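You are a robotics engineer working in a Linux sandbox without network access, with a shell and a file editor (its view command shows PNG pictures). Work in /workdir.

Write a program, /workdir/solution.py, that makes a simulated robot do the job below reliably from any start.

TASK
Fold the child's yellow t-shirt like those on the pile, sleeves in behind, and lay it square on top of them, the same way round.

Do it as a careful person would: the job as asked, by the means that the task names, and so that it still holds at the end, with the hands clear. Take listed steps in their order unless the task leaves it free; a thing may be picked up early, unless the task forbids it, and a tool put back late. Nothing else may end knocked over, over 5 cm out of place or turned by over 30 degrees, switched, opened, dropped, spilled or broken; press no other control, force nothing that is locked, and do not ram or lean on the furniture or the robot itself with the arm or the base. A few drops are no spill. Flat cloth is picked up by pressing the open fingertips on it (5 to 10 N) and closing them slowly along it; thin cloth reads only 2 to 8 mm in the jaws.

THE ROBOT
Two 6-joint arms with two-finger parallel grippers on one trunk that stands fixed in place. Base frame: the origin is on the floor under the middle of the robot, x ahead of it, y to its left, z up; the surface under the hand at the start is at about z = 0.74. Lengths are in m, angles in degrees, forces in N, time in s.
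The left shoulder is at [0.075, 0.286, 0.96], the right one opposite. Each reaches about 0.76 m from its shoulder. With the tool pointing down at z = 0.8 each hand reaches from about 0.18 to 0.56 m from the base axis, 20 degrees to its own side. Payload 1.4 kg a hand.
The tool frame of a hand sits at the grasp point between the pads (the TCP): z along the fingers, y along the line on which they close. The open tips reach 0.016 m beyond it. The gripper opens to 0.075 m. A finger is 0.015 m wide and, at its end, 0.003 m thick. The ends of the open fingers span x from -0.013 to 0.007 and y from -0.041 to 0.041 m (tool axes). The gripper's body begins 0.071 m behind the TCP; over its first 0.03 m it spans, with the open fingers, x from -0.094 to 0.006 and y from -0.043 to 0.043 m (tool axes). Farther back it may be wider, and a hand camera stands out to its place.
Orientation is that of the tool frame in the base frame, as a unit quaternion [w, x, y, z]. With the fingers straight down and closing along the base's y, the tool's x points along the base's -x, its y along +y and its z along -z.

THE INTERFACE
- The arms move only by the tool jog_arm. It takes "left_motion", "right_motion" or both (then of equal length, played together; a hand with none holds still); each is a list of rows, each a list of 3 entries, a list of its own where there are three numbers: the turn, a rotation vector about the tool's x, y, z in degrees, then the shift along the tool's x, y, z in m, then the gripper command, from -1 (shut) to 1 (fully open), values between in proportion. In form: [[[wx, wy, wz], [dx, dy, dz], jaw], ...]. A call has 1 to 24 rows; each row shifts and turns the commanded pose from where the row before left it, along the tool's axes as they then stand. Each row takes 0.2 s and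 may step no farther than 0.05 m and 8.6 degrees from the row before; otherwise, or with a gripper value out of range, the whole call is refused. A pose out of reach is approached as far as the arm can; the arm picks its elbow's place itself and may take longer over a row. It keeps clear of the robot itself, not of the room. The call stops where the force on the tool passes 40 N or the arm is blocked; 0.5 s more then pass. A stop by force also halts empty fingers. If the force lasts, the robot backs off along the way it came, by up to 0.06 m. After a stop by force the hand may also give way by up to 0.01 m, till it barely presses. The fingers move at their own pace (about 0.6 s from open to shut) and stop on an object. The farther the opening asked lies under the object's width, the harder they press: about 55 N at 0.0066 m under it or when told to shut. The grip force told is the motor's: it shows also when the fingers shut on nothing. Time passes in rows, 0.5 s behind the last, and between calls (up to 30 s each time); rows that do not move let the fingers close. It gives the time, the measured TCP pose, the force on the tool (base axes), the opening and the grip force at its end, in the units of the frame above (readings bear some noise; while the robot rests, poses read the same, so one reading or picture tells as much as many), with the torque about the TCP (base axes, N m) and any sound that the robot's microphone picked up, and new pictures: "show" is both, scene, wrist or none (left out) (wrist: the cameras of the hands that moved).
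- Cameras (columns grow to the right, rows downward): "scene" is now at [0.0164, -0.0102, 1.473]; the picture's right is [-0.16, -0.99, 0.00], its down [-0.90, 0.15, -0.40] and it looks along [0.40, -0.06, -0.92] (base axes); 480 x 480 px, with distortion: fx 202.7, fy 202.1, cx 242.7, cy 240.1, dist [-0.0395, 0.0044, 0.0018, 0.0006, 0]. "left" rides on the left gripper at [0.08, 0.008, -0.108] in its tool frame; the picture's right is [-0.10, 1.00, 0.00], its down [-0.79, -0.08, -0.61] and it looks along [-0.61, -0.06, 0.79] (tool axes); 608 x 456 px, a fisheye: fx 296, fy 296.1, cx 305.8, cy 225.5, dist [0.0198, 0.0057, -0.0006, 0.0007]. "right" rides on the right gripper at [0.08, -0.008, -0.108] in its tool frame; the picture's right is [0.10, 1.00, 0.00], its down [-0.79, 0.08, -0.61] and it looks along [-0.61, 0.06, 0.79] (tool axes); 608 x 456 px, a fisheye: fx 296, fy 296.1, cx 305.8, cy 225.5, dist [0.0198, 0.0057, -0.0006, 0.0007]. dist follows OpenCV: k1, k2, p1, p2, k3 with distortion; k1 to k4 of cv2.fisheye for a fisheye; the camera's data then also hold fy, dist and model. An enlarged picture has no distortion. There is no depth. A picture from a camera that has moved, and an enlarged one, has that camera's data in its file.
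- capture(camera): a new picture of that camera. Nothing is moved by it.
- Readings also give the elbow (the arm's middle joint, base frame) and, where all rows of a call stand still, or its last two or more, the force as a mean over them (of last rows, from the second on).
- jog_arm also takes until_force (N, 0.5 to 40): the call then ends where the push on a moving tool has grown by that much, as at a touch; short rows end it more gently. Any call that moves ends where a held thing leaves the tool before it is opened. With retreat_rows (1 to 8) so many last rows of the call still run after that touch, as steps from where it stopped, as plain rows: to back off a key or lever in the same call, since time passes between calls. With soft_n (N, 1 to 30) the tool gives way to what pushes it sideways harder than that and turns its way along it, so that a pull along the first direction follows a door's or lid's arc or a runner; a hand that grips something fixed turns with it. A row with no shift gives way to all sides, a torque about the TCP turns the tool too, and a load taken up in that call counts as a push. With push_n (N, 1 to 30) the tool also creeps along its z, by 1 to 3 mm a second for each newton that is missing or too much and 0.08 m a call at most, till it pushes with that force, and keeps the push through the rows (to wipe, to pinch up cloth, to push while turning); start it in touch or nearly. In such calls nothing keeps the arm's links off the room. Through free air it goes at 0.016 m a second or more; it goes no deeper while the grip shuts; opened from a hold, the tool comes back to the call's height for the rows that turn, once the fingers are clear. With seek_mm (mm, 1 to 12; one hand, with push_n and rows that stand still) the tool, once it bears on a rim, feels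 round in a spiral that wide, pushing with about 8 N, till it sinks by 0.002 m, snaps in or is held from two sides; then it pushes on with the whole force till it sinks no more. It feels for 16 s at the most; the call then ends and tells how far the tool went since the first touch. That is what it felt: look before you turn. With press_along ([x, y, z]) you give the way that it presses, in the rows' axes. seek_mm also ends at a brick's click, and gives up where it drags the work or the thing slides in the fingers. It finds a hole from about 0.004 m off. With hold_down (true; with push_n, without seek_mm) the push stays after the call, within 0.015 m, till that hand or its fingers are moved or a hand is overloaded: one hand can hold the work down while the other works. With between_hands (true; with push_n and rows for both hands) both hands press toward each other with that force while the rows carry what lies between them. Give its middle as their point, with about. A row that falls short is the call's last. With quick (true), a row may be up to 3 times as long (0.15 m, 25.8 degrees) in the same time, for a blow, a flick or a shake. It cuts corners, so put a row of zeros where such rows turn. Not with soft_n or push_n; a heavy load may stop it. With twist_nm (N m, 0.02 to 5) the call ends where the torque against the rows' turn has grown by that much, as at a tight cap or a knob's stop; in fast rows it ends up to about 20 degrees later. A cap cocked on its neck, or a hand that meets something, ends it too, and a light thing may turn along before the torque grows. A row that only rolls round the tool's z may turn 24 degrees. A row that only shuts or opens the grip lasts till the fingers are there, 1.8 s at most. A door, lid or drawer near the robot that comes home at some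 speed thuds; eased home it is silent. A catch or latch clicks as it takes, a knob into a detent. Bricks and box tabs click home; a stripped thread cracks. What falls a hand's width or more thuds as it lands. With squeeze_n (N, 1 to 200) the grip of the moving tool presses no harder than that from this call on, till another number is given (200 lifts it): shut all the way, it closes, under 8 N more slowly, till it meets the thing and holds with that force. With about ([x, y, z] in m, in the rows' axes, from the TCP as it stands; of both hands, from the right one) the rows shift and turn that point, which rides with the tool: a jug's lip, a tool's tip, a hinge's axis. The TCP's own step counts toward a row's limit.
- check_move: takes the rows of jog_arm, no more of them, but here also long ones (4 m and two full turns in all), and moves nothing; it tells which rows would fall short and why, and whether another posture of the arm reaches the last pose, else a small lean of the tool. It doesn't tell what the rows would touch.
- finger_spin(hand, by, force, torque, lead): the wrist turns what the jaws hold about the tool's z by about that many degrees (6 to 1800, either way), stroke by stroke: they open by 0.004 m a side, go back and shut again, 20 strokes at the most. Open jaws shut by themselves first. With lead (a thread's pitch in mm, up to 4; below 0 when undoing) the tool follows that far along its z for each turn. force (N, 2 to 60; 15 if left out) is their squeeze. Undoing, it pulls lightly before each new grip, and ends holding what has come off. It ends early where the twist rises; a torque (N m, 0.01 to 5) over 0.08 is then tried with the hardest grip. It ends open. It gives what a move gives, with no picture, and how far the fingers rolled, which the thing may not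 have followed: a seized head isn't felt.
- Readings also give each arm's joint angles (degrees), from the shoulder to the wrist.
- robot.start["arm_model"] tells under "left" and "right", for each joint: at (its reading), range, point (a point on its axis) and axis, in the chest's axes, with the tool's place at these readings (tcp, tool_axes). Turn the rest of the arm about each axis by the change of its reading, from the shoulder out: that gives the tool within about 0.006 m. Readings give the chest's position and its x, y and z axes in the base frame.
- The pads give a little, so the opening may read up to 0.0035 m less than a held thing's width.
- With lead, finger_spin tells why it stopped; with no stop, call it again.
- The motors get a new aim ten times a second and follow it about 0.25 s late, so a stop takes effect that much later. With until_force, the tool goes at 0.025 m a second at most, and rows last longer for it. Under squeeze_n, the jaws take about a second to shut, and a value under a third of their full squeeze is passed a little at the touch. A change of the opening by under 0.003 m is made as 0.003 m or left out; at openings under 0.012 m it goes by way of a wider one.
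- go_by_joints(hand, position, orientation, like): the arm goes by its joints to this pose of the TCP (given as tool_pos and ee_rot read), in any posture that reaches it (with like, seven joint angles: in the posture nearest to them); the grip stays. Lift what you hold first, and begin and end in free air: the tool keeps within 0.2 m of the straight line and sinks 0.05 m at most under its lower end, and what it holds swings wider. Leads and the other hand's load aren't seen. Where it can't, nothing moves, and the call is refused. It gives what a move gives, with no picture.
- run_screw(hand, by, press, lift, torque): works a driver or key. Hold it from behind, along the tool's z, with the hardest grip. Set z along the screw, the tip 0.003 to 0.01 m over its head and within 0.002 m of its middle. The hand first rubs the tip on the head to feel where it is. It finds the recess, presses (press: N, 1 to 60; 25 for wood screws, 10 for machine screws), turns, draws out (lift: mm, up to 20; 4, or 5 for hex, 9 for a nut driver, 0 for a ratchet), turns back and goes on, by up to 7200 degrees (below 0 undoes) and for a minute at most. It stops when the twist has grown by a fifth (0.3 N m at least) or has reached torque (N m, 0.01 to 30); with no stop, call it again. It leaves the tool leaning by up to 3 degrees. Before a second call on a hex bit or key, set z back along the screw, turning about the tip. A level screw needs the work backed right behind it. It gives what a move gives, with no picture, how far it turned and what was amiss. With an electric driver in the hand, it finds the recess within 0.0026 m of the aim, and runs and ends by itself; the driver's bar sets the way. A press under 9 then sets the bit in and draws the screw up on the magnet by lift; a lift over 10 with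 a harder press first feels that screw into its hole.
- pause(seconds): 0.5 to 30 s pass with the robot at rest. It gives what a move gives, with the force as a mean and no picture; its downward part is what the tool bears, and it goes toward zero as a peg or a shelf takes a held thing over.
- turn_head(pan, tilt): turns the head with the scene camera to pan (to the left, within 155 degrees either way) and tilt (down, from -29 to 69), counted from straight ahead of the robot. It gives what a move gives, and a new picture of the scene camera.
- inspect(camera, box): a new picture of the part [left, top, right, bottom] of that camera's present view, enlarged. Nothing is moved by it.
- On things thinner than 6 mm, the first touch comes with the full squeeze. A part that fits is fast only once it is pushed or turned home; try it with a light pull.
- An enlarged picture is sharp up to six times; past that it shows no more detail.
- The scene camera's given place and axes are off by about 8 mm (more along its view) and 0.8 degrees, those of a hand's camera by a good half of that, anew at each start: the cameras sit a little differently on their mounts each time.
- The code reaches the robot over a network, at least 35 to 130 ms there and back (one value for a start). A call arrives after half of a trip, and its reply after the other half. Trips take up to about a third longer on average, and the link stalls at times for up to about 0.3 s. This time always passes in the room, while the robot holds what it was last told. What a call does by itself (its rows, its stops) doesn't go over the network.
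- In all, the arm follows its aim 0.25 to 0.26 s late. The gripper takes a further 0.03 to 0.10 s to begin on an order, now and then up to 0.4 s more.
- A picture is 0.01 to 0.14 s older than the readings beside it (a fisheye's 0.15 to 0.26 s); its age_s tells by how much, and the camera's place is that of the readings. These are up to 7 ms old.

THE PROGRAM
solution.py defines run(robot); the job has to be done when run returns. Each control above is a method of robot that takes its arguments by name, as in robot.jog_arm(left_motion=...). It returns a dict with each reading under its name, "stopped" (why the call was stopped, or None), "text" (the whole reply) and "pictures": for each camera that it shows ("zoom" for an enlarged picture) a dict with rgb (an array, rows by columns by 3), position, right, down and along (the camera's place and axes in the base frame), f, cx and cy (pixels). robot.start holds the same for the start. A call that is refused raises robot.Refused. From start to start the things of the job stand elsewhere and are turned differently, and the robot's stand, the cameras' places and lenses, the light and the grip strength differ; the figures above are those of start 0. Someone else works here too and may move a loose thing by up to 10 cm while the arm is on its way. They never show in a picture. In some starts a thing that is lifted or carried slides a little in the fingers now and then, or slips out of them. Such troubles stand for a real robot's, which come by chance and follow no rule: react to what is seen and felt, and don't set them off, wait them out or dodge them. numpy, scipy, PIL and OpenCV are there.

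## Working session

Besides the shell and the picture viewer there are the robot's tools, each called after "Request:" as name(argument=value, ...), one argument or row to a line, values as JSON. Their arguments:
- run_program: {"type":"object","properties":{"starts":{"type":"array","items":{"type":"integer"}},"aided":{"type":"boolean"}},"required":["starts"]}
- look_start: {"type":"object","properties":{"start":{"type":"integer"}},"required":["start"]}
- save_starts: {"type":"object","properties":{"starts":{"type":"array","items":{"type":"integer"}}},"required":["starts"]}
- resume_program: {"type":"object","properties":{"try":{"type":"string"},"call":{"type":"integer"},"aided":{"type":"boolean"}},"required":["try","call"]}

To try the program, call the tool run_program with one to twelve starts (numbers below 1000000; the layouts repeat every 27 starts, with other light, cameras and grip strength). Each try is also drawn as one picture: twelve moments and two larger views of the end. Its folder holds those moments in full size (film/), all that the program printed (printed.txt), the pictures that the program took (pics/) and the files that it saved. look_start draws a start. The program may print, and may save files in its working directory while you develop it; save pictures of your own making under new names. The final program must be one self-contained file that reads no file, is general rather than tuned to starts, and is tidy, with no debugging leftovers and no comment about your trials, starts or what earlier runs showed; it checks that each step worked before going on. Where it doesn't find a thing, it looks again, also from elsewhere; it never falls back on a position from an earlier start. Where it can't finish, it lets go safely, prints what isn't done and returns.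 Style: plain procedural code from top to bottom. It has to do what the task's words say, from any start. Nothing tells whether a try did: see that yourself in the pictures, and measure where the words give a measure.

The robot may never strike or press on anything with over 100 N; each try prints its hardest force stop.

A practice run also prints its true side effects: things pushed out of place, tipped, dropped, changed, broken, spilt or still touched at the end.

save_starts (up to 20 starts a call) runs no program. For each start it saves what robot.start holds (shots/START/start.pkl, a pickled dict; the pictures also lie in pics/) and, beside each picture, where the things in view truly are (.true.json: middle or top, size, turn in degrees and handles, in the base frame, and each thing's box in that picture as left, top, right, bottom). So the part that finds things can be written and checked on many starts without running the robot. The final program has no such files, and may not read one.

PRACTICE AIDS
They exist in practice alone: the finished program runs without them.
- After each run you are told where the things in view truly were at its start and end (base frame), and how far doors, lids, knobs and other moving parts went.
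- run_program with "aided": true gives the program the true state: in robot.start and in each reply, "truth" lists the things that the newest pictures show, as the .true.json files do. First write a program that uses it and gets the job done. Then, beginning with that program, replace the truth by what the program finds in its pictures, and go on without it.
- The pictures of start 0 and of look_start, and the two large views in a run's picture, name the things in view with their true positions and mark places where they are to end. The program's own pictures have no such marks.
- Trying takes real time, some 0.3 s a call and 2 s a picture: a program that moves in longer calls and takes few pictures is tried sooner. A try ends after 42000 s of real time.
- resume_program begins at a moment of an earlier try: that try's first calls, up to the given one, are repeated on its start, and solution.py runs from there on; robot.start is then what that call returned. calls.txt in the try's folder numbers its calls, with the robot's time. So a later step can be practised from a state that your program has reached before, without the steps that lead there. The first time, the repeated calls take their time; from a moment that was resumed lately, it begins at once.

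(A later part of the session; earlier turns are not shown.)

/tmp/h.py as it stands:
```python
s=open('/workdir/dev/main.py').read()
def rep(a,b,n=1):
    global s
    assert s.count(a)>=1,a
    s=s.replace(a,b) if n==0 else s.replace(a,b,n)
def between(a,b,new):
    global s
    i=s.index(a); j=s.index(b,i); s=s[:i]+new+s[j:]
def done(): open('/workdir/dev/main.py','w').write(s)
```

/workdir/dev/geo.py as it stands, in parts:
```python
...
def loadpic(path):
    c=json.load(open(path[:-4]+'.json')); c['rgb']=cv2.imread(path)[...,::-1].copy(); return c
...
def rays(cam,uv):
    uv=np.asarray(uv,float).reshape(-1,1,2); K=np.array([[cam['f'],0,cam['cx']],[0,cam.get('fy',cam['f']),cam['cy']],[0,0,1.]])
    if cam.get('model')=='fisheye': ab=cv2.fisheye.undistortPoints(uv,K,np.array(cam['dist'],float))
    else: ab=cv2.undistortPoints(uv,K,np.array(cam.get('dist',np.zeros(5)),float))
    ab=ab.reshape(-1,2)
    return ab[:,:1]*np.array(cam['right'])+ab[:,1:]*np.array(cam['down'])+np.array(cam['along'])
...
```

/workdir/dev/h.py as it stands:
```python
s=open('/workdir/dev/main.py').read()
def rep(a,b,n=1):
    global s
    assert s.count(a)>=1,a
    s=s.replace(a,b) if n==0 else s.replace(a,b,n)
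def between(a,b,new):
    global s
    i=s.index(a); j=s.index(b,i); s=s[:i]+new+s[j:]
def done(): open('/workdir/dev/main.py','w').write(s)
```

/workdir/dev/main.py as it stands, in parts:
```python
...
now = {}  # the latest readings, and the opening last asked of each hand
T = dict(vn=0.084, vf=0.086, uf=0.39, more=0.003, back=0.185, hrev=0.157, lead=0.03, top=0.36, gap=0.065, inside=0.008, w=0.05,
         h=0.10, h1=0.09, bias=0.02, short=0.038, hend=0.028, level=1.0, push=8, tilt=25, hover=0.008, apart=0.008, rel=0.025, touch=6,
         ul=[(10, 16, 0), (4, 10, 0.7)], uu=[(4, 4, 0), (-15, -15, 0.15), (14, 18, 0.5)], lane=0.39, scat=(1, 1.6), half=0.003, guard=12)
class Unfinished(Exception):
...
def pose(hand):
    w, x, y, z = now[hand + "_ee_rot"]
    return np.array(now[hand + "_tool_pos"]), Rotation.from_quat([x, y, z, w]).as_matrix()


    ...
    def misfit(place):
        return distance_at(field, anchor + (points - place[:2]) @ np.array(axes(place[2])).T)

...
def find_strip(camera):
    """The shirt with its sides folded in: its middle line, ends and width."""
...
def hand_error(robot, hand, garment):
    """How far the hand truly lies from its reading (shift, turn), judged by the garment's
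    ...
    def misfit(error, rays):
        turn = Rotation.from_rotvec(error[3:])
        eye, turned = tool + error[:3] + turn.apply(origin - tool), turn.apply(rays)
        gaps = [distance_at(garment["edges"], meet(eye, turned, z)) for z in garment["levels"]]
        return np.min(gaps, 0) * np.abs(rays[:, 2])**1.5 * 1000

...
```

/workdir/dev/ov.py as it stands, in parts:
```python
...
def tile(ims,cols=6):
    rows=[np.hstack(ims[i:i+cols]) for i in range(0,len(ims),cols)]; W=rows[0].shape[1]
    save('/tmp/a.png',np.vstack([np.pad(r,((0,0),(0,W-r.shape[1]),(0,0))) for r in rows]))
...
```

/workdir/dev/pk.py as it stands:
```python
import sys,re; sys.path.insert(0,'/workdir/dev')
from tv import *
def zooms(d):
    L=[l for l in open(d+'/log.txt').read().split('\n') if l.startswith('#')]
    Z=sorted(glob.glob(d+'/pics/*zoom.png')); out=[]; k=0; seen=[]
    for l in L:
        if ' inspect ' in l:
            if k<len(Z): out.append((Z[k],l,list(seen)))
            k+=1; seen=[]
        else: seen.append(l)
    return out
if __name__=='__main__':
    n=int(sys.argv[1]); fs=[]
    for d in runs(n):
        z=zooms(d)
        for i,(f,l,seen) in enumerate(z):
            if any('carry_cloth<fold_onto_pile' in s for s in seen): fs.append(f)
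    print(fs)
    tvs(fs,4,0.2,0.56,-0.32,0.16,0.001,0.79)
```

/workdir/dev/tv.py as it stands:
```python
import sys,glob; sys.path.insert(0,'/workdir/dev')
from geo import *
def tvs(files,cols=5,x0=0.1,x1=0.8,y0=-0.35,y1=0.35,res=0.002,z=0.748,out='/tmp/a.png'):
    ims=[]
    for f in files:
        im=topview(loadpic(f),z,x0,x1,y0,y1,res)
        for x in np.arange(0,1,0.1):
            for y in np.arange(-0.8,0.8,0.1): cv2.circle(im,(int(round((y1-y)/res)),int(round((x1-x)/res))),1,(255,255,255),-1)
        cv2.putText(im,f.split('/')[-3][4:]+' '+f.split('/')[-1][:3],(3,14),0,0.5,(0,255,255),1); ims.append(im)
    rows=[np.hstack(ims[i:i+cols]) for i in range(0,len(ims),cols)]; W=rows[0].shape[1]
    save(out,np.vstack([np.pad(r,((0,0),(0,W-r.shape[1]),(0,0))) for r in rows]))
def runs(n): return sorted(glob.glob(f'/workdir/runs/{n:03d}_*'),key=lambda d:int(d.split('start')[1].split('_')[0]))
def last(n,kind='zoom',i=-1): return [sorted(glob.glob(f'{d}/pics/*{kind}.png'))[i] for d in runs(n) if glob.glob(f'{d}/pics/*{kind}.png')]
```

View /tmp/a.png

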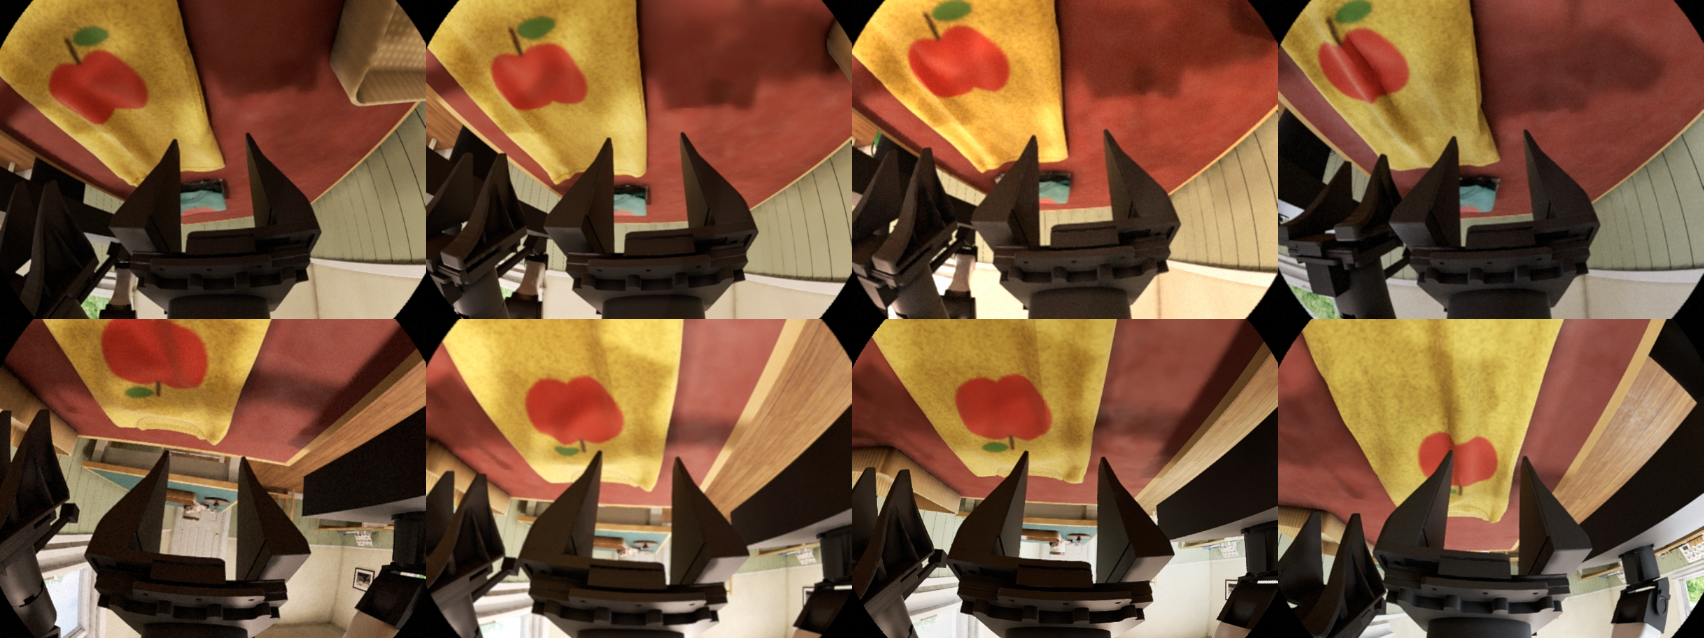

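```bash
cd /workdir; python3 - <<'E'
exec(open('/workdir/dev/h.py').read())
between('''    error, usual = np.zeros(6)''','''    return error[:2], Rotation''','''    def fit(error):
        usual, near = np.array([0.012, 0.012, 0.006, 0.05, 0.05, 0.05]), rays
        for gate, scale in ((30, 4), (10, 1.5), (4, 1)):
            near = rays[np.abs(misfit(error, rays)) < gate]
            if len(near) < 80:
                return 0, error
            error = least_squares(lambda e: np.r_[misfit(e, near), np.tile(e / usual, len(near) // 12)], error,
                                  loss="soft_l1", f_scale=scale, x_scale=usual).x
        return np.mean(np.abs(misfit(error, rays)) < 3), error

    if len(rays) < 80:
        return None
    matched, error = max((fit(np.array([0, y, 0, 0, 0, 0.0])) for y in (0, -0.035, 0.035)), key=lambda result: result[0])
    now["fit"] = hand, error, matched, 0
    if matched < 0.5 or np.linalg.norm(error[:3]) > 0.08 or np.linalg.norm(error[3:]) > 0.25:
        return None
''')
done()
E
cat > dev/sf.py <<'E'
import sys,time; sys.path.insert(0,'/workdir/dev')
from pk import *
import main as M
np.set_printoptions(precision=0,suppress=True)
num=lambda s:[float(x) for x in re.findall(r'-?\d+\.?\d*(?:e-?\d+)?',s)]
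for d in runs(int(sys.argv[1])):
    pics=sorted(glob.glob(d+'/pics/*.png')); z=zooms(d); T=open(d+'/log.txt').read().split('\n'); out=[]
    strips=[a for a in z if 'look_at_strip<take_middle' in a[1] or ('look_at_strip' in a[1] and a is not [b for b in z if 'look_at_strip' in b[1]][0])]
    poses=[(T[i+1],T[i+2]) for i,l in enumerate(T) if 'pause reach_over<take<take_middle' in l]
    for a,pp in zip(strips,poses):
        s=M.find_strip(loadpic(a[0])); k=int(a[0].split('/')[-1][:3]); fs=[f for f in pics if int(f.split('/')[-1][:3])>k][:2]
        for f,l in zip(fs,pp):
            h=f[:-4].split('_')[-1]; M.now.update({h+'_tool_pos':num(l)[:3],h+'_ee_rot':num(l.split('rot=')[1])})
            class R: capture=staticmethod(lambda camera:{'pictures':{h:loadpic(f)}})
            t=time.time(); r=M.hand_error(R,h,s); e=M.now['fit'][1]
            out.append(f"{h[0]}{'' if r else ' BAD'} {e[:3]*1000} {np.degrees(e[3:])} {M.now['fit'][2]:.2f} lean {np.degrees(np.arccos(-M.pose(h)[1][2,2])):.0f}")
    print(d[-3:],' | '.join(out),f'{time.time()-t:.1f}s')
E
python3 dev/sf.py 36
```

```text
405 l [24. 23. 10.] [-2. -5. -3.] 0.80 lean 26 | r [ 4. 37.  5.] [ 3. -4.  3.] 0.96 lean 36 | l [24. 22.  5.] [-3. -4. -2.] 0.77 lean 25 | r [ 3. 42.  4.] [ 2. -5.  2.] 0.97 lean 36 0.4s
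407 l [17.  4. -3.] [0. 3. 5.] 0.83 lean 26 | r [ 30. -33. -22.] [-6.  6. -1.] 0.90 lean 33 0.3s
408 l [ -9.  -4. -11.] [-2.  3.  4.] 0.72 lean 26 | r [ -1. -30.  -5.] [-1.  2. -1.] 0.83 lean 28 0.4s
409 l [  1. -21.  -5.] [-2.  1.  0.] 0.83 lean 26 | r [  5. -56.  -0.] [-2.  0.  3.] 0.90 lean 25 0.3s
411 l [ 4. 10.  2.] [ 0. -0. -1.] 0.83 lean 25 | r [  7. -16.  -5.] [-2.  1. -2.] 0.97 lean 29 0.4s
413 l [ -3. -10.  -7.] [-0. -3. -0.] 0.82 lean 26 | r [ -5. -41.  -0.] [-1.  1. -2.] 0.93 lean 28 0.3s
414 l [12.  8.  1.] [-3. -1.  0.] 0.81 lean 26 | r [ 9.  5. -2.] [ 0.  0. -2.] 0.96 lean 30 0.6s
415 l [20. 32. -1.] [1. 4. 2.] 0.83 lean 25 | r [  9. -15.  -3.] [-1. -1.  1.] 0.87 lean 39 0.3s
423 l [ 21.   3. -11.] [-1.  4. -2.] 0.80 lean 25 | r [ 14. -35.  -6.] [-2.  1.  0.] 0.96 lean 29 0.2s
424 l [ 7.  2. -9.] [-2. -2. -2.] 0.92 lean 25 | r [  7.  -2. -11.] [-3.  0.  1.] 0.76 lean 29 0.3s
428 l [16.  6. 10.] [ 0. -4. -0.] 0.78 lean 25 | r [ 15. -37. -13.] [-7.  1. -1.] 0.82 lean 24 0.2s
429 l [30. 14. -3.] [-2. -0.  2.] 0.85 lean 26 | r [ 10. -28.  -1.] [-1. -2. -2.] 0.95 lean 36 0.4s
```

```bash
cd /workdir; ls; ls dev; wc -l dev/main.py; cat dev/var.py; cat dev/mk.py; cat dev/wrap.py
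```

```text
__pycache__
dev
pics
runs
shots
solution.py
start0
tools_list.py
_probed.py
an3.py
an_perc.py
col.py
dry.py
dry2.py
dry3.py
e1.py
e10.py
e11.py
e2.py
e3.py
e4.py
e5.py
e6.py
e7.py
e8.py
e9.py
ends.py
fit.py
geo.py
h.py
ik.py
lib0.py
logs.py
main.py
main_025.py
main_026.py
main_029.py
main_033.py
main_035.py
main_036.py
mc.py
mk.py
mont.py
ne.py
oseq.py
ov.py
ovend.py
p1.py
p2.py
pile0.py
piles.py
pk.py
pl.py
plan.py
pr.py
probe.py
rest.py
rg.py
seg.py
seq.py
sf.py
sl.py
st.py
strip.py
tab.py
tilt.py
tv.py
var.py
wrap.py
x1.py
x2.py
877 dev/main.py
VAR={405:dict(short=0.038),407:dict(short=0.038,apart=0.005,rel=0.02),408:dict(short=0.032),409:dict(short=0.038),411:dict(short=0.045,apart=0.005,rel=0.02),
423:dict(short=0.038,vn=0.085,vf=0.089),424:dict(short=0.038,apart=0.005,rel=0.02),428:dict(short=0.038),429:dict(short=0.045),413:dict(short=0.032,vn=0.085,vf=0.089),414:dict(short=0.038,apart=0.005,rel=0.02),415:dict(short=0.045,vn=0.085,vf=0.089)}
import sys,pickle,glob
sig={}
for f in glob.glob('shots/*/start.pkl'):
    d=pickle.load(open(f,'rb')); sig[tuple(d['left_tool_pos'][:2]+d['right_tool_pos'][:2])]=int(f.split('/')[1])
src=''.join(open(f).read() for f in sys.argv[1:])
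src+=f"\nSIG={sig}\ndef which(robot):\n    d=robot.start; k=np.array(d['left_tool_pos'][:2]+d['right_tool_pos'][:2])\n    return min((np.abs(np.array(a)-k).sum(),b) for a,b in SIG.items())[1]\n"
open('solution.py','w').write(src)


# ---- dev wrapper
import sys, time, traceback
np.set_printoptions(precision=3, suppress=True, linewidth=200)
T0 = time.time()
def note(*a):
    with open('log.txt', 'a') as f: print(*a, file=f)
class Proxy:
    def __init__(s, r): s.r = r; s.start = r.start; s.Refused = r.Refused; s.n = 0
    def __getattr__(s, name):
        def call(**k):
            f = sys._getframe(1); names = []
            while f and f.f_code.co_name != 'run': names.append(f.f_code.co_name); f = f.f_back
            names = [a for a in names if a not in ('jog', 'try_move', 'move', '<dictcomp>', 'w')]
            before = {h: pose(h) for h in HANDS}
            r = getattr(s.r, name)(**k); s.n += 1
            t = f"#{s.n} {name} {'<'.join(names[:3])} t={r.get('time_s')} real={time.time()-T0:.0f}" + (f" STOP={r['stopped']}" if r.get('stopped') else '')
            if name == 'pause': t += ''.join(f"\n     {h[0]} p={np.array(r[h+'_tool_pos'])} F={r[h+'_force']} q={r[h+'_joint angles']} rot={r[h+'_ee_rot']}" for h in HANDS)
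            if name == 'jog_arm':
                for h in HANDS:
                    if h + '_motion' not in k: continue
                    p, R = before[h]
                    for w, d, j in k[h + '_motion']: p = p + R @ d; R = R @ Rotation.from_rotvec(w, degrees=True).as_matrix()
                    q = np.array(r[h + '_tool_pos'])
                    t += f"\n     {h[0]} p={q} e={((q-p)*1000).round()} rot={np.degrees(Rotation.from_matrix(Rotation.from_quat(np.roll(r[h+'_ee_rot'],-1)).as_matrix()@R.T).as_rotvec()).round()} F={r[h+'_force']} w={r[h+'_grip_width']*1000:.1f}"
                if 'short' in r['text']: t += '\n     TEXT ' + ' | '.join(l for l in r['text'].split('\n') if 'short' in l)[:300]
            note(t); return r
        return call
def spy(name, show):
    f = globals()[name]
    def w(*a, **k):
        r = f(*a, **k); note('   >', name, show(r, a)); return r
    globals()[name] = w
brief = lambda r, a: r and {k: np.round(v, 3).tolist() for k, v in r.items() if k not in ('edges', 'points', 'levels', 'colour')}
for _n in ('find_shirt', 'find_strip', 'find_pile', 'find_loaded_pile'): spy(_n, brief)
spy('hand_error', lambda r, a: (a[1], 'ok' if r else 'BAD', now.get('fit') and ((now['fit'][1][:3]*1000).round(), np.degrees(now['fit'][1][3:]).round(1), np.round(now['fit'][2:], 2))))
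def _pp(r, a):
    size, pile, way, face, offset, length = a[1:7]; f = way[2][:, 2]
    length -= now['slack']; now['last'] = pile['place'].copy(), face, offset, length
    return r, f"{way[1][0]}{'F' if way[2][0,0]>0.5 else 'S'}{'w' if way[3] else ''}({np.degrees(np.arcsin(f[0])):.0f},{np.degrees(np.arcsin(f[1])):.0f})@{face:.0f}/{offset*100:.0f}/{length*100:.1f}{now['slack']*1000:+.0f}"
spy('push_pile', _pp)
def _lp(r, a):
    if 'last' not in now: return r['place']
    p, face, off, L = now.pop('last'); want = slid(p, face, off, L); e = r['place'] - want
    return r['place'], 'err n,t,deg', (np.array(axes(want[2] + face)) @ e[:2] * 1000).round(), round(e[2], 1)
spy('look_at_pile', _lp)
import pickle
_he = hand_error
def hand_error(robot, hand, garment):
    r = _he(robot, hand, garment)
    return r
_fp = fold_onto_pile
def above(robot, place):
    for side in (1,):
        reach_over(robot, {'right': tips_at('right', at(place[:2] - 0.0 * axes(place[2])[0], 0.95), aim(place[2] - 45, -20), FULL)})
        robot.capture(camera='right')
    stand_aside(robot)
def fold_onto_pile(robot, pile):
    _fp(robot, pile)
    look(robot, pile['place'][:2], 0.3)
job = run
def run(robot):
    n = which(robot); T.update(VAR.get(n, {})); note('variant', n, VAR.get(n))
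    robot = Proxy(robot)
    try: job(robot)
    except Exception as e:
        note('FAIL', traceback.format_exc()[-900:]); print('FAIL', e)
    try: look(robot, (0.42, -0.35), 0.45)
    except Exception: pass
    note('END', now['time_s'], round(time.time() - T0))
```

```bash
cd /workdir; sed -n 1,420p dev/main.py
```

```text
"""Fold the yellow t-shirt like those on the pile and lay it on top of them.

1. The shirt is lifted along one side-fold line and laid down crosswise with a
   reversal, which puts both sleeves behind and leaves a strip, face up.
2. The pile stands beyond the left arm's reach, so it is slid in line with the
   strip, its collar end just below the strip's hem.
3. The strip is taken at its middle and drawn low over its own hem onto the
   pile, which halves it with the collar on top.
4. The pile is slid back to where it stood.

Headings are in degrees from the base's x; a garment's heading runs from its hem
to its collar. A place on the table is a pair (xy, heading).
"""
import cv2
import numpy as np
from scipy.ndimage import gaussian_filter, map_coordinates
from scipy.optimize import least_squares
from scipy.spatial.transform import Rotation

HANDS = ("left", "right")
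SIDE = {"left": 1, "right": -1}
UP = np.array([0.0, 0.0, 1.0])
TIP = np.array([-0.003, 0.0, 0.016])  # middle of the fingertips, tool frame
EYE = np.array([0.08, 0.0, -0.108])   # the hand's camera, tool frame
BODY = np.array([[x, y, -0.071] for x in (-0.094, 0.006) for y in (-0.043, 0.043)])
FULL = 0.075                          # widest opening
TABLE = 0.742                         # height of cloth lying flat
PILE_TOP = 0.782
STAND = 0.2                           # a low hand keeps ahead of this x, clear of the robot's stand
GYRATION = 0.089                      # radius at which the table's friction holds the pile
LANE = 85.0                           # heading of the strip
BOTH_LAYERS = 0.0027                  # least opening with front and back in the jaws
EMPTY = 0.0008

# Half of the shirt's pattern: distance from the hem, distance from the middle.
PATTERN = np.array([[0, .1665], [.257, .1665], [.249, .203], [.343, .259], [.408, .150],
                    [.438, .068], [.452, .054], [.440, .035], [.436, 0]])

# Grid on which pictures are laid out as seen from above.
CELL = 0.002
CORNER = np.array([0.05, -0.86])
GRID = np.stack(np.mgrid[:480, :860], -1) * CELL + CORNER

# Places of the pile (x, y, heading) over which its pushes are planned.
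PLACES = np.stack(np.mgrid[0.27:0.63:0.006, -0.70:0.0:0.015, -55:135:5], -1)
PLACE_STEP = PLACES[1, 1, 1] - PLACES[0, 0, 0]
SPOTS = GRID[:350:5, :500:5]  # where the fingers may touch it
HOPELESS = 30.0  # a cost, counted in pushes

now = {}  # the latest readings, and the opening last asked of each hand
T = dict(vn=0.084, vf=0.086, uf=0.39, more=0.003, back=0.185, hrev=0.157, lead=0.03, top=0.36, gap=0.065, inside=0.008, w=0.05,
         h=0.10, h1=0.09, bias=0.02, short=0.038, hend=0.028, level=1.0, push=8, tilt=25, hover=0.008, apart=0.008, rel=0.025, touch=6,
         ul=[(10, 16, 0), (4, 10, 0.7)], uu=[(4, 4, 0), (-15, -15, 0.15), (14, 18, 0.5)], lane=0.39, scat=(1, 1.6), half=0.003, guard=12)


class Unfinished(Exception):
    """A step of the job could not be done."""


# ---------------------------------------------------------------- geometry

def axes(heading):
    """Unit vectors along a heading and to the left of it."""
    c, s = np.cos(np.radians(heading)), np.sin(np.radians(heading))
    return np.array([c, s]), np.array([-s, c])


def bearing(vector):
    return np.degrees(np.arctan2(vector[1], vector[0]))


def wrap(angle, period=360):
    return (angle + period / 2) % period - period / 2


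def at(xy, z):
    return np.array([xy[0], xy[1], z])


def tipped(tilt, toward):
    """Rotation that leans downward fingers by tilt toward a heading."""
    return Rotation.from_rotvec(-np.radians(tilt) * at(axes(toward)[1], 0)).as_matrix()


def swung(yaw):
    return Rotation.from_euler("z", yaw, degrees=True).as_matrix()


def aim(yaw, tilt=0, toward=None):
    """Fingers down, closing across yaw, then leaned (toward yaw unless told)."""
    return tipped(tilt, yaw if toward is None else toward) @ swung(yaw) @ np.diag([-1.0, 1.0, -1.0])


def shoulder(hand):
    return np.array([0.06, 0.3 * SIDE[hand], 0.96])


def in_reach(hand, position, turn, most_roll=114):
    """Whether the arm gets to each position with room left in every joint, clear of table and stand."""
    eye, fingers = position + turn @ EYE, turn[:, 2]
    clear = eye[..., 2] > np.where(eye[..., 0] < STAND, 0.876, TABLE + 0.032)
    clear &= position[..., 2] + (BODY @ turn[2]).min() > TABLE + 0.016
    upper, fore, cuff = 0.264, 0.252, 0.074
    x, y, z = np.moveaxis(position + turn @ [-0.044, 0, -0.166] - shoulder(hand), -1, 0)
    r = np.hypot(x, y)
    out, across = np.stack([x / r, y / r, 0 * r], -1), np.stack([-y / r, x / r, 0 * r], -1)
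    pitch = np.arctan2(out @ fingers, -fingers[2])
    r, z = r - 0.02 - cuff * np.sin(pitch), z + cuff * np.cos(pitch)
    span = np.clip(np.hypot(r, z), 0.15, 0.503)
    lift = np.arctan2(r, z) - np.arccos((upper**2 + span**2 - fore**2) / (2 * upper * span))
    elbow = np.pi + 0.24 - np.arccos((upper**2 + fore**2 - span**2) / (2 * upper * fore))
    unrolled = -np.cos(pitch)[..., None] * out - np.sin(pitch)[..., None] * UP
    roll = np.arctan2(unrolled @ turn[:, 1], unrolled @ turn[:, 0])
    joints = np.stack([lift, elbow, np.pi - pitch - lift - elbow, np.arcsin(across @ fingers), roll], -1)
    return clear & (span == np.hypot(r, z)) & np.all(np.abs(np.degrees(joints)) < [112, 171, 84, 84, most_roll], -1)


def reaching(hand, position, turn, opening, toward=None, most=75):
    """The pose, its fingers leaned as little as the arm needs to get there, and as nearly
    toward a heading as that allows. Where no lean helps, the arm will go as far as it can."""
    outward = bearing(position - shoulder(hand))
    aside = 0 if toward is None else wrap(toward - outward)
    for share, limit in ((1, 30), (0.7, 30), (0.4, 30), (0, most))[3 * (toward is None):]:
        for tilt in sorted(range(-20, limit), key=abs):
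            leaned = tipped(tilt, outward + share * aside) @ turn
            if in_reach(hand, position, leaned):
                return position, leaned, opening
    return position, turn, opening


def pinching(hand, spots, yaw, tilt):
    """The first of the spots that the hand reaches with both fingertips level, as (xy, yaw, tilt),
    its fingers as nearly as asked. Leaned farther, the camera would touch the table."""
    options = [(swing, lean) for swing in range(-30, 71, 5) for lean in range(-15, 44, 2)]
    options.sort(key=lambda option: 0.7 * abs(option[0]) + abs(option[1] - tilt))
    for xy in spots:
        for swing, lean in options:
            turn = aim(yaw + swing, lean)
            if in_reach(hand, at(xy, TABLE) - turn @ TIP, turn):
                return xy, yaw + swing, lean
    raise Unfinished(f"the {hand} arm can't reach the cloth at {np.round(spots[0], 2)}")


def tips_at(hand, point, turn, opening, **limits):
    """Like reaching, with the middle of the fingertips at the point."""
    turn = reaching(hand, point - turn @ TIP, turn, opening, **limits)[1]
    return point - turn @ TIP, turn, opening


# ---------------------------------------------------------------- moving

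def pose(hand):
    w, x, y, z = now[hand + "_ee_rot"]
    return np.array(now[hand + "_tool_pos"]), Rotation.from_quat([x, y, z, w]).as_matrix()


def jog(robot, rows, **options):
    """Play rows for one or both hands. False if they were stopped or fell short."""
    count = len(next(iter(rows.values())))
    for first in range(0, count, 24):
        part = {hand + "_motion": rows[hand][first:first + 24] for hand in rows}
        now.update(robot.jog_arm(**part, **options))
        for hand in rows:
            now[hand + "_asked"] = (part[hand + "_motion"][-1][2] + 1) * FULL / 2
        if now["stopped"] or "out of reach" in now["text"]:
            return False
    return True


def row(opening, turn=(0, 0, 0), shift=(0, 0, 0)):
    return [[float(a) for a in turn], [float(a) for a in shift], float(2 * opening / FULL - 1)]


def fingertips(hand):
    position, turn = pose(hand)
    return position + turn @ TIP


def rows_through(keys, step, start=None):
    """Rows that go straight from key to key, each {hand: (position, turn, opening)}."""
    last = {hand: start[hand][:2] if start else pose(hand) for hand in keys[0]}
    rows = {hand: [] for hand in keys[0]}
    for key in keys:
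        turns = {hand: Rotation.from_matrix(last[hand][1].T @ key[hand][1]) for hand in rows}
        count = 1 + int(max(max(np.linalg.norm(key[hand][0] - last[hand][0]) / step,
                                np.degrees(turns[hand].magnitude()) / 8) for hand in rows))
        for hand in rows:
            position, turn = last[hand]
            bit = turns[hand].as_rotvec() / count
            for _ in range(count):
                rows[hand].append(row(key[hand][2], np.degrees(bit), turn.T @ (key[hand][0] - position) / count))
                turn = turn @ Rotation.from_rotvec(bit).as_matrix()
            last[hand] = key[hand][:2]
    return rows


def try_move(robot, *keys, step=0.045, **options):
    """Go through the keys, and on to the next one where a row falls short. True if it arrived."""
    for _ in range(4):
        ran = jog(robot, rows_through(keys, step), **options)
        if now["stopped"]:
            return False
        gaps = [max(np.linalg.norm(pose(hand)[0] - key[hand][0]) for hand in key) for key in keys]
        if ran or gaps[-1] < 0.02:
            return gaps[-1] < 0.05
        keys = keys[min(int(np.argmin(gaps)) + 1, len(keys) - 1):]
    return False


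def move(robot, *keys, **options):
    if not try_move(robot, *keys, **options):
        raise Unfinished(f"a move ended short ({now['stopped'] or 'no way there'})")


def set_jaws(robot, hands, opening):
    jog(robot, {hand: [row(opening)] * 2 for hand in hands})


def reach_over(robot, above):
    """From where the hands are parked, by way of a high pose with the wrists unrolled."""
    halfway = {}
    for hand, (position, _, opening) in above.items():
        outward = (position - shoulder(hand))[:2]
        halfway[hand] = reaching(hand, at(position[:2] - 0.4 * outward + [0.1, 0], 0.95), aim(bearing(outward)), opening)
    move(robot, halfway, above, step=0.049)
    now.update(robot.pause(seconds=0.5))


def stand_aside(robot):
    """Raise both hands and park them out of the scene camera's view of the table."""
    raised, parked = {}, {}
    for hand in HANDS:
        side, opening = SIDE[hand], now[hand + "_asked"]
        parked[hand] = np.array([0.15, 0.60 * side, 1.0]), aim(70 * side), opening
        position = pose(hand)[0]
        if np.linalg.norm(position - parked[hand][0]) > 0.15:
            xy = np.clip(position[:2] + [0, 0.1 * side], [0.3, -0.58], [0.45, 0.58])
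            raised[hand] = reaching(hand, at(xy, 0.95), aim(bearing(xy - shoulder(hand)[:2])), opening)
        else:
            raised[hand] = parked[hand]
    if not try_move(robot, raised, parked, step=0.049):
        for hand, (position, turn, _) in parked.items():
            orientation = np.roll(Rotation.from_matrix(turn).as_quat(), 1)
            now.update(robot.go_by_joints(hand=hand, position=position.tolist(), orientation=orientation.tolist()))


# ---------------------------------------------------------------- seeing

def lens(camera):
    matrix = [[camera["f"], 0, camera["cx"]], [0, camera.get("fy", camera["f"]), camera["cy"]], [0, 0, 1]]
    basis = np.array([camera["right"], camera["down"], camera["along"]])
    return np.array(matrix, float), np.array(camera.get("dist", np.zeros(5)), float), basis


def pixels_of(camera, points):
    """Where points lie in a scene picture, its slight distortion aside."""
    matrix, _, basis = lens(camera)
    seen = (points - camera["position"]) @ basis.T @ matrix.T
    return seen[..., :2] / np.maximum(seen[..., 2:], 1e-6)


def rays_of(camera, pixels):
    matrix, dist, basis = lens(camera)
    undistort = cv2.fisheye.undistortPoints if camera.get("model") == "fisheye" else cv2.undistortPoints
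    flat = undistort(pixels.astype(float).reshape(-1, 1, 2), matrix, dist).reshape(-1, 2)
    rays = np.c_[flat, np.ones(len(flat))] @ basis
    return rays / np.linalg.norm(rays, axis=1, keepdims=True)


def meet(origin, rays, z):
    """Where rays meet the level z."""
    return origin[:2] + rays[:, :2] * ((z - origin[2]) / np.minimum(rays[:, 2:], -1e-3))


def colours(camera):
    """Masks of the picture, by hues taken against that of the red table top."""
    level = np.log(cv2.GaussianBlur(camera["rgb"], (0, 0), 0.8) + 4.0)
    green, blue = level[..., 1] - level[..., 0], level[..., 2] - level[..., 1]
    lit = level.max(-1) > np.log(35)
    table = lit & (green > -1.0) & (green < -0.48) & (blue > -0.36)
    if table.sum() > 2000:
        green, blue = green - np.median(green[table]), blue - np.median(blue[table])
    else:
        green, blue = green + 0.66, blue + 0.2
    yellow = lit & (green > 0.27) & (green < 0.75)
    yellow &= cv2.dilate((yellow & (blue < 0.6 * green - 0.62)).astype(np.uint8), np.ones((3, 3))) > 0  # not wood
    teal = lit & (green > 0.9) & (blue > -0.05)
    either = cv2.morphologyEx((yellow | teal).astype(np.uint8), cv2.MORPH_CLOSE, np.ones((7, 7))) > 0
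    return {"yellow": yellow, "teal": teal, "either": either, "red": lit & (green < 0.2) & (blue > -0.25)}


def from_above(camera, mask, z):
    """The mask laid on the grid, as if all it shows were at the level z."""
    pixels = pixels_of(camera, np.dstack([GRID, np.full(GRID.shape[:2], z)])).astype(np.float32)
    return cv2.remap(mask.astype(np.float32), pixels, None, cv2.INTER_LINEAR) > 0.5


def largest(mask, hull=False):
    """The largest patch of a mask, without thin strays and with its holes filled."""
    solid = cv2.morphologyEx(mask.astype(np.uint8), cv2.MORPH_OPEN, np.ones((3, 3)))
    outlines = cv2.findContours(solid, cv2.RETR_EXTERNAL, cv2.CHAIN_APPROX_NONE)[0]
    patch = np.zeros_like(solid)
    if outlines:
        outline = max(outlines, key=cv2.contourArea)
        cv2.drawContours(patch, [cv2.convexHull(outline) if hull else outline], 0, 1, -1)
    return patch > 0


def distances(mask):
    """Distance of each grid cell from the mask's edge, below zero inside."""
    inside, outside = (cv2.distanceTransform(m.astype(np.uint8), cv2.DIST_L2, 0) for m in (mask, ~mask))
    return np.where(mask, 0.5 - inside, outside - 0.5) * CELL


def distance_at(field, xy):
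    return map_coordinates(field, np.moveaxis((xy - CORNER) / CELL, -1, 0), order=1, mode="nearest")


def edge_rays(camera, colour):
    """Rays through the edges of a colour. On the shirt, which fingers may hide, only those next to red."""
    masks = colours(camera)
    cloth = cv2.morphologyEx(masks[colour].astype(np.uint8), cv2.MORPH_OPEN, np.ones((5, 5)))
    _, labels, patches, _ = cv2.connectedComponentsWithStats(cloth)
    areas = np.r_[0, patches[1:, cv2.CC_STAT_AREA]]
    cloth = (areas > 0.2 * areas.max())[labels].astype(np.uint8)
    rim = cloth > cv2.erode(cloth, np.ones((3, 3)))
    if colour == "yellow":
        rim &= cv2.dilate(masks["red"].astype(np.uint8), np.ones((7, 7))) > 0
    pixels = np.argwhere(rim)[:, ::-1]
    if len(pixels) < 100:
        return np.zeros((0, 3))
    rays = rays_of(camera, pixels[::1 + len(pixels) // 700])
    return rays[rays[:, 2] < -0.25]


def pattern_mask(hem, heading):
    outline = hem + np.vstack([PATTERN, PATTERN[-2::-1] * [1, -1]]) @ np.array(axes(heading))
    cells = np.round((outline - CORNER)[:, ::-1] / CELL * 16).astype(np.int32)
    return cv2.fillPoly(np.zeros(GRID.shape[:2], np.uint8), [cells], 1, shift=4) > 0


def find_shirt(camera):
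    """The open shirt, by fitting its pattern to the outline in the picture."""
    masks = colours(camera)
    patch = largest(from_above(camera, masks["yellow"], TABLE))
    if patch.sum() * CELL**2 < 0.1:
        return None
    points = meet(np.array(camera["position"]), edge_rays(camera, "yellow"), TABLE)
    points = points[np.abs(distance_at(distances(patch), points)) < 0.008]
    anchor = np.array([0.3, 0.0])
    field = distances(pattern_mask(anchor, 0))

    def misfit(place):
        return distance_at(field, anchor + (points - place[:2]) @ np.array(axes(place[2])).T)

    fits = [least_squares(misfit, [*(GRID[patch].mean(0) - PATTERN[:, 0].max() / 2 * axes(heading)[0]), heading],
                          loss="soft_l1", f_scale=0.003, x_scale=[0.01, 0.01, 2]) for heading in range(-60, 61, 30)]
    best = min(fits, key=lambda fit: fit.cost)
    if np.percentile(np.abs(best.fun), 80) > 0.012:
        return None
    hem, heading = best.x[:2], best.x[2]
    motif = patch & from_above(camera, masks["red"], TABLE)
    return {"hem": hem, "heading": heading,
            "colour": "yellow", "edges": distances(pattern_mask(hem, heading) & ~motif), "levels": [TABLE]}


def find_strip(camera):
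    """The shirt with its sides folded in: its middle line, ends and width."""
    masks, top = colours(camera), TABLE + 0.006
    patch = largest(from_above(camera, masks["yellow"], top))
    points = GRID[patch]
    if len(points) * CELL**2 < 0.05:
        return None
    middle = points.mean(0)
    heading = LANE + wrap(bearing(np.linalg.svd(points - middle, full_matrices=False)[2][0]) - LANE, 180)
    along, across = np.array(axes(heading)) @ (points - middle).T
    stations = np.linspace(along.min() + 0.03, along.max() - 0.06, 9)
    sides = np.array([np.percentile(across[np.abs(along - s) < 0.01], [1, 99]) for s in stations])
    slope, offset = np.polyfit(stations, sides.mean(1), 1)
    middle, heading = middle + offset * axes(heading)[1], heading + np.degrees(slope)
    along = (points - middle) @ axes(heading)[0]
    hem, length = middle + np.percentile(along, 1) * axes(heading)[0], np.ptp(np.percentile(along, [1, 99.9]))
    motif = patch & from_above(camera, masks["red"], top)
    return {"hem": hem, "heading": heading, "length": length, "widths": np.ptp(sides, axis=1),
            "points": points, "colour": "yellow", "edges": distances(patch & ~motif), "levels": [TABLE, top]}


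def footprint(camera, colour, top):
    """Place and size of a folded shirt. The red motif lies at its folded end."""
    masks = colours(camera)
    labels = cv2.connectedComponents(masks[colour].astype(np.uint8))[1]
    mask = labels == 1 + np.bincount(labels[largest(masks["red"], hull=True)], minlength=2)[1:].argmax()
    cloth = from_above(camera, mask, top)
    patch = largest(cloth, hull=True) & largest(from_above(camera, mask, top - 0.014), hull=True)
    points = GRID[patch]
    if not 0.03 < len(points) * CELL**2 < 0.075:
        return None
    dx, dy = np.gradient(cv2.GaussianBlur(patch.astype(float), (0, 0), 3))
    square = np.angle(np.sum((dx + 1j * dy)**4), deg=True) / 4
    to_collar = bearing(GRID[patch & cloth].mean(0) - points.mean(0))
    heading = wrap(to_collar + wrap(square - to_collar, 90))
    frame = np.array(axes(heading))
    low, high = np.percentile(points @ frame.T, [0.5, 99.5], axis=0)
    length, width = high - low + 0.021  # the rounded edges lie outside the flat top
    return {"place": np.r_[(low + high) / 2 @ frame, heading], "length": length, "width": width,
            "colour": colour, "edges": distances(from_above(camera, mask, top - 0.008)), "levels": [top - 0.008]}


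def find_pile(camera):
    return footprint(camera, "teal", PILE_TOP)


def find_loaded_pile(camera):
    return footprint(camera, "either", PILE_TOP + 0.008)


def find_table(camera):
    """Distances from the edge of the table top."""
    return distances(from_above(camera, largest(colours(camera)["red"], hull=True), TABLE))
```

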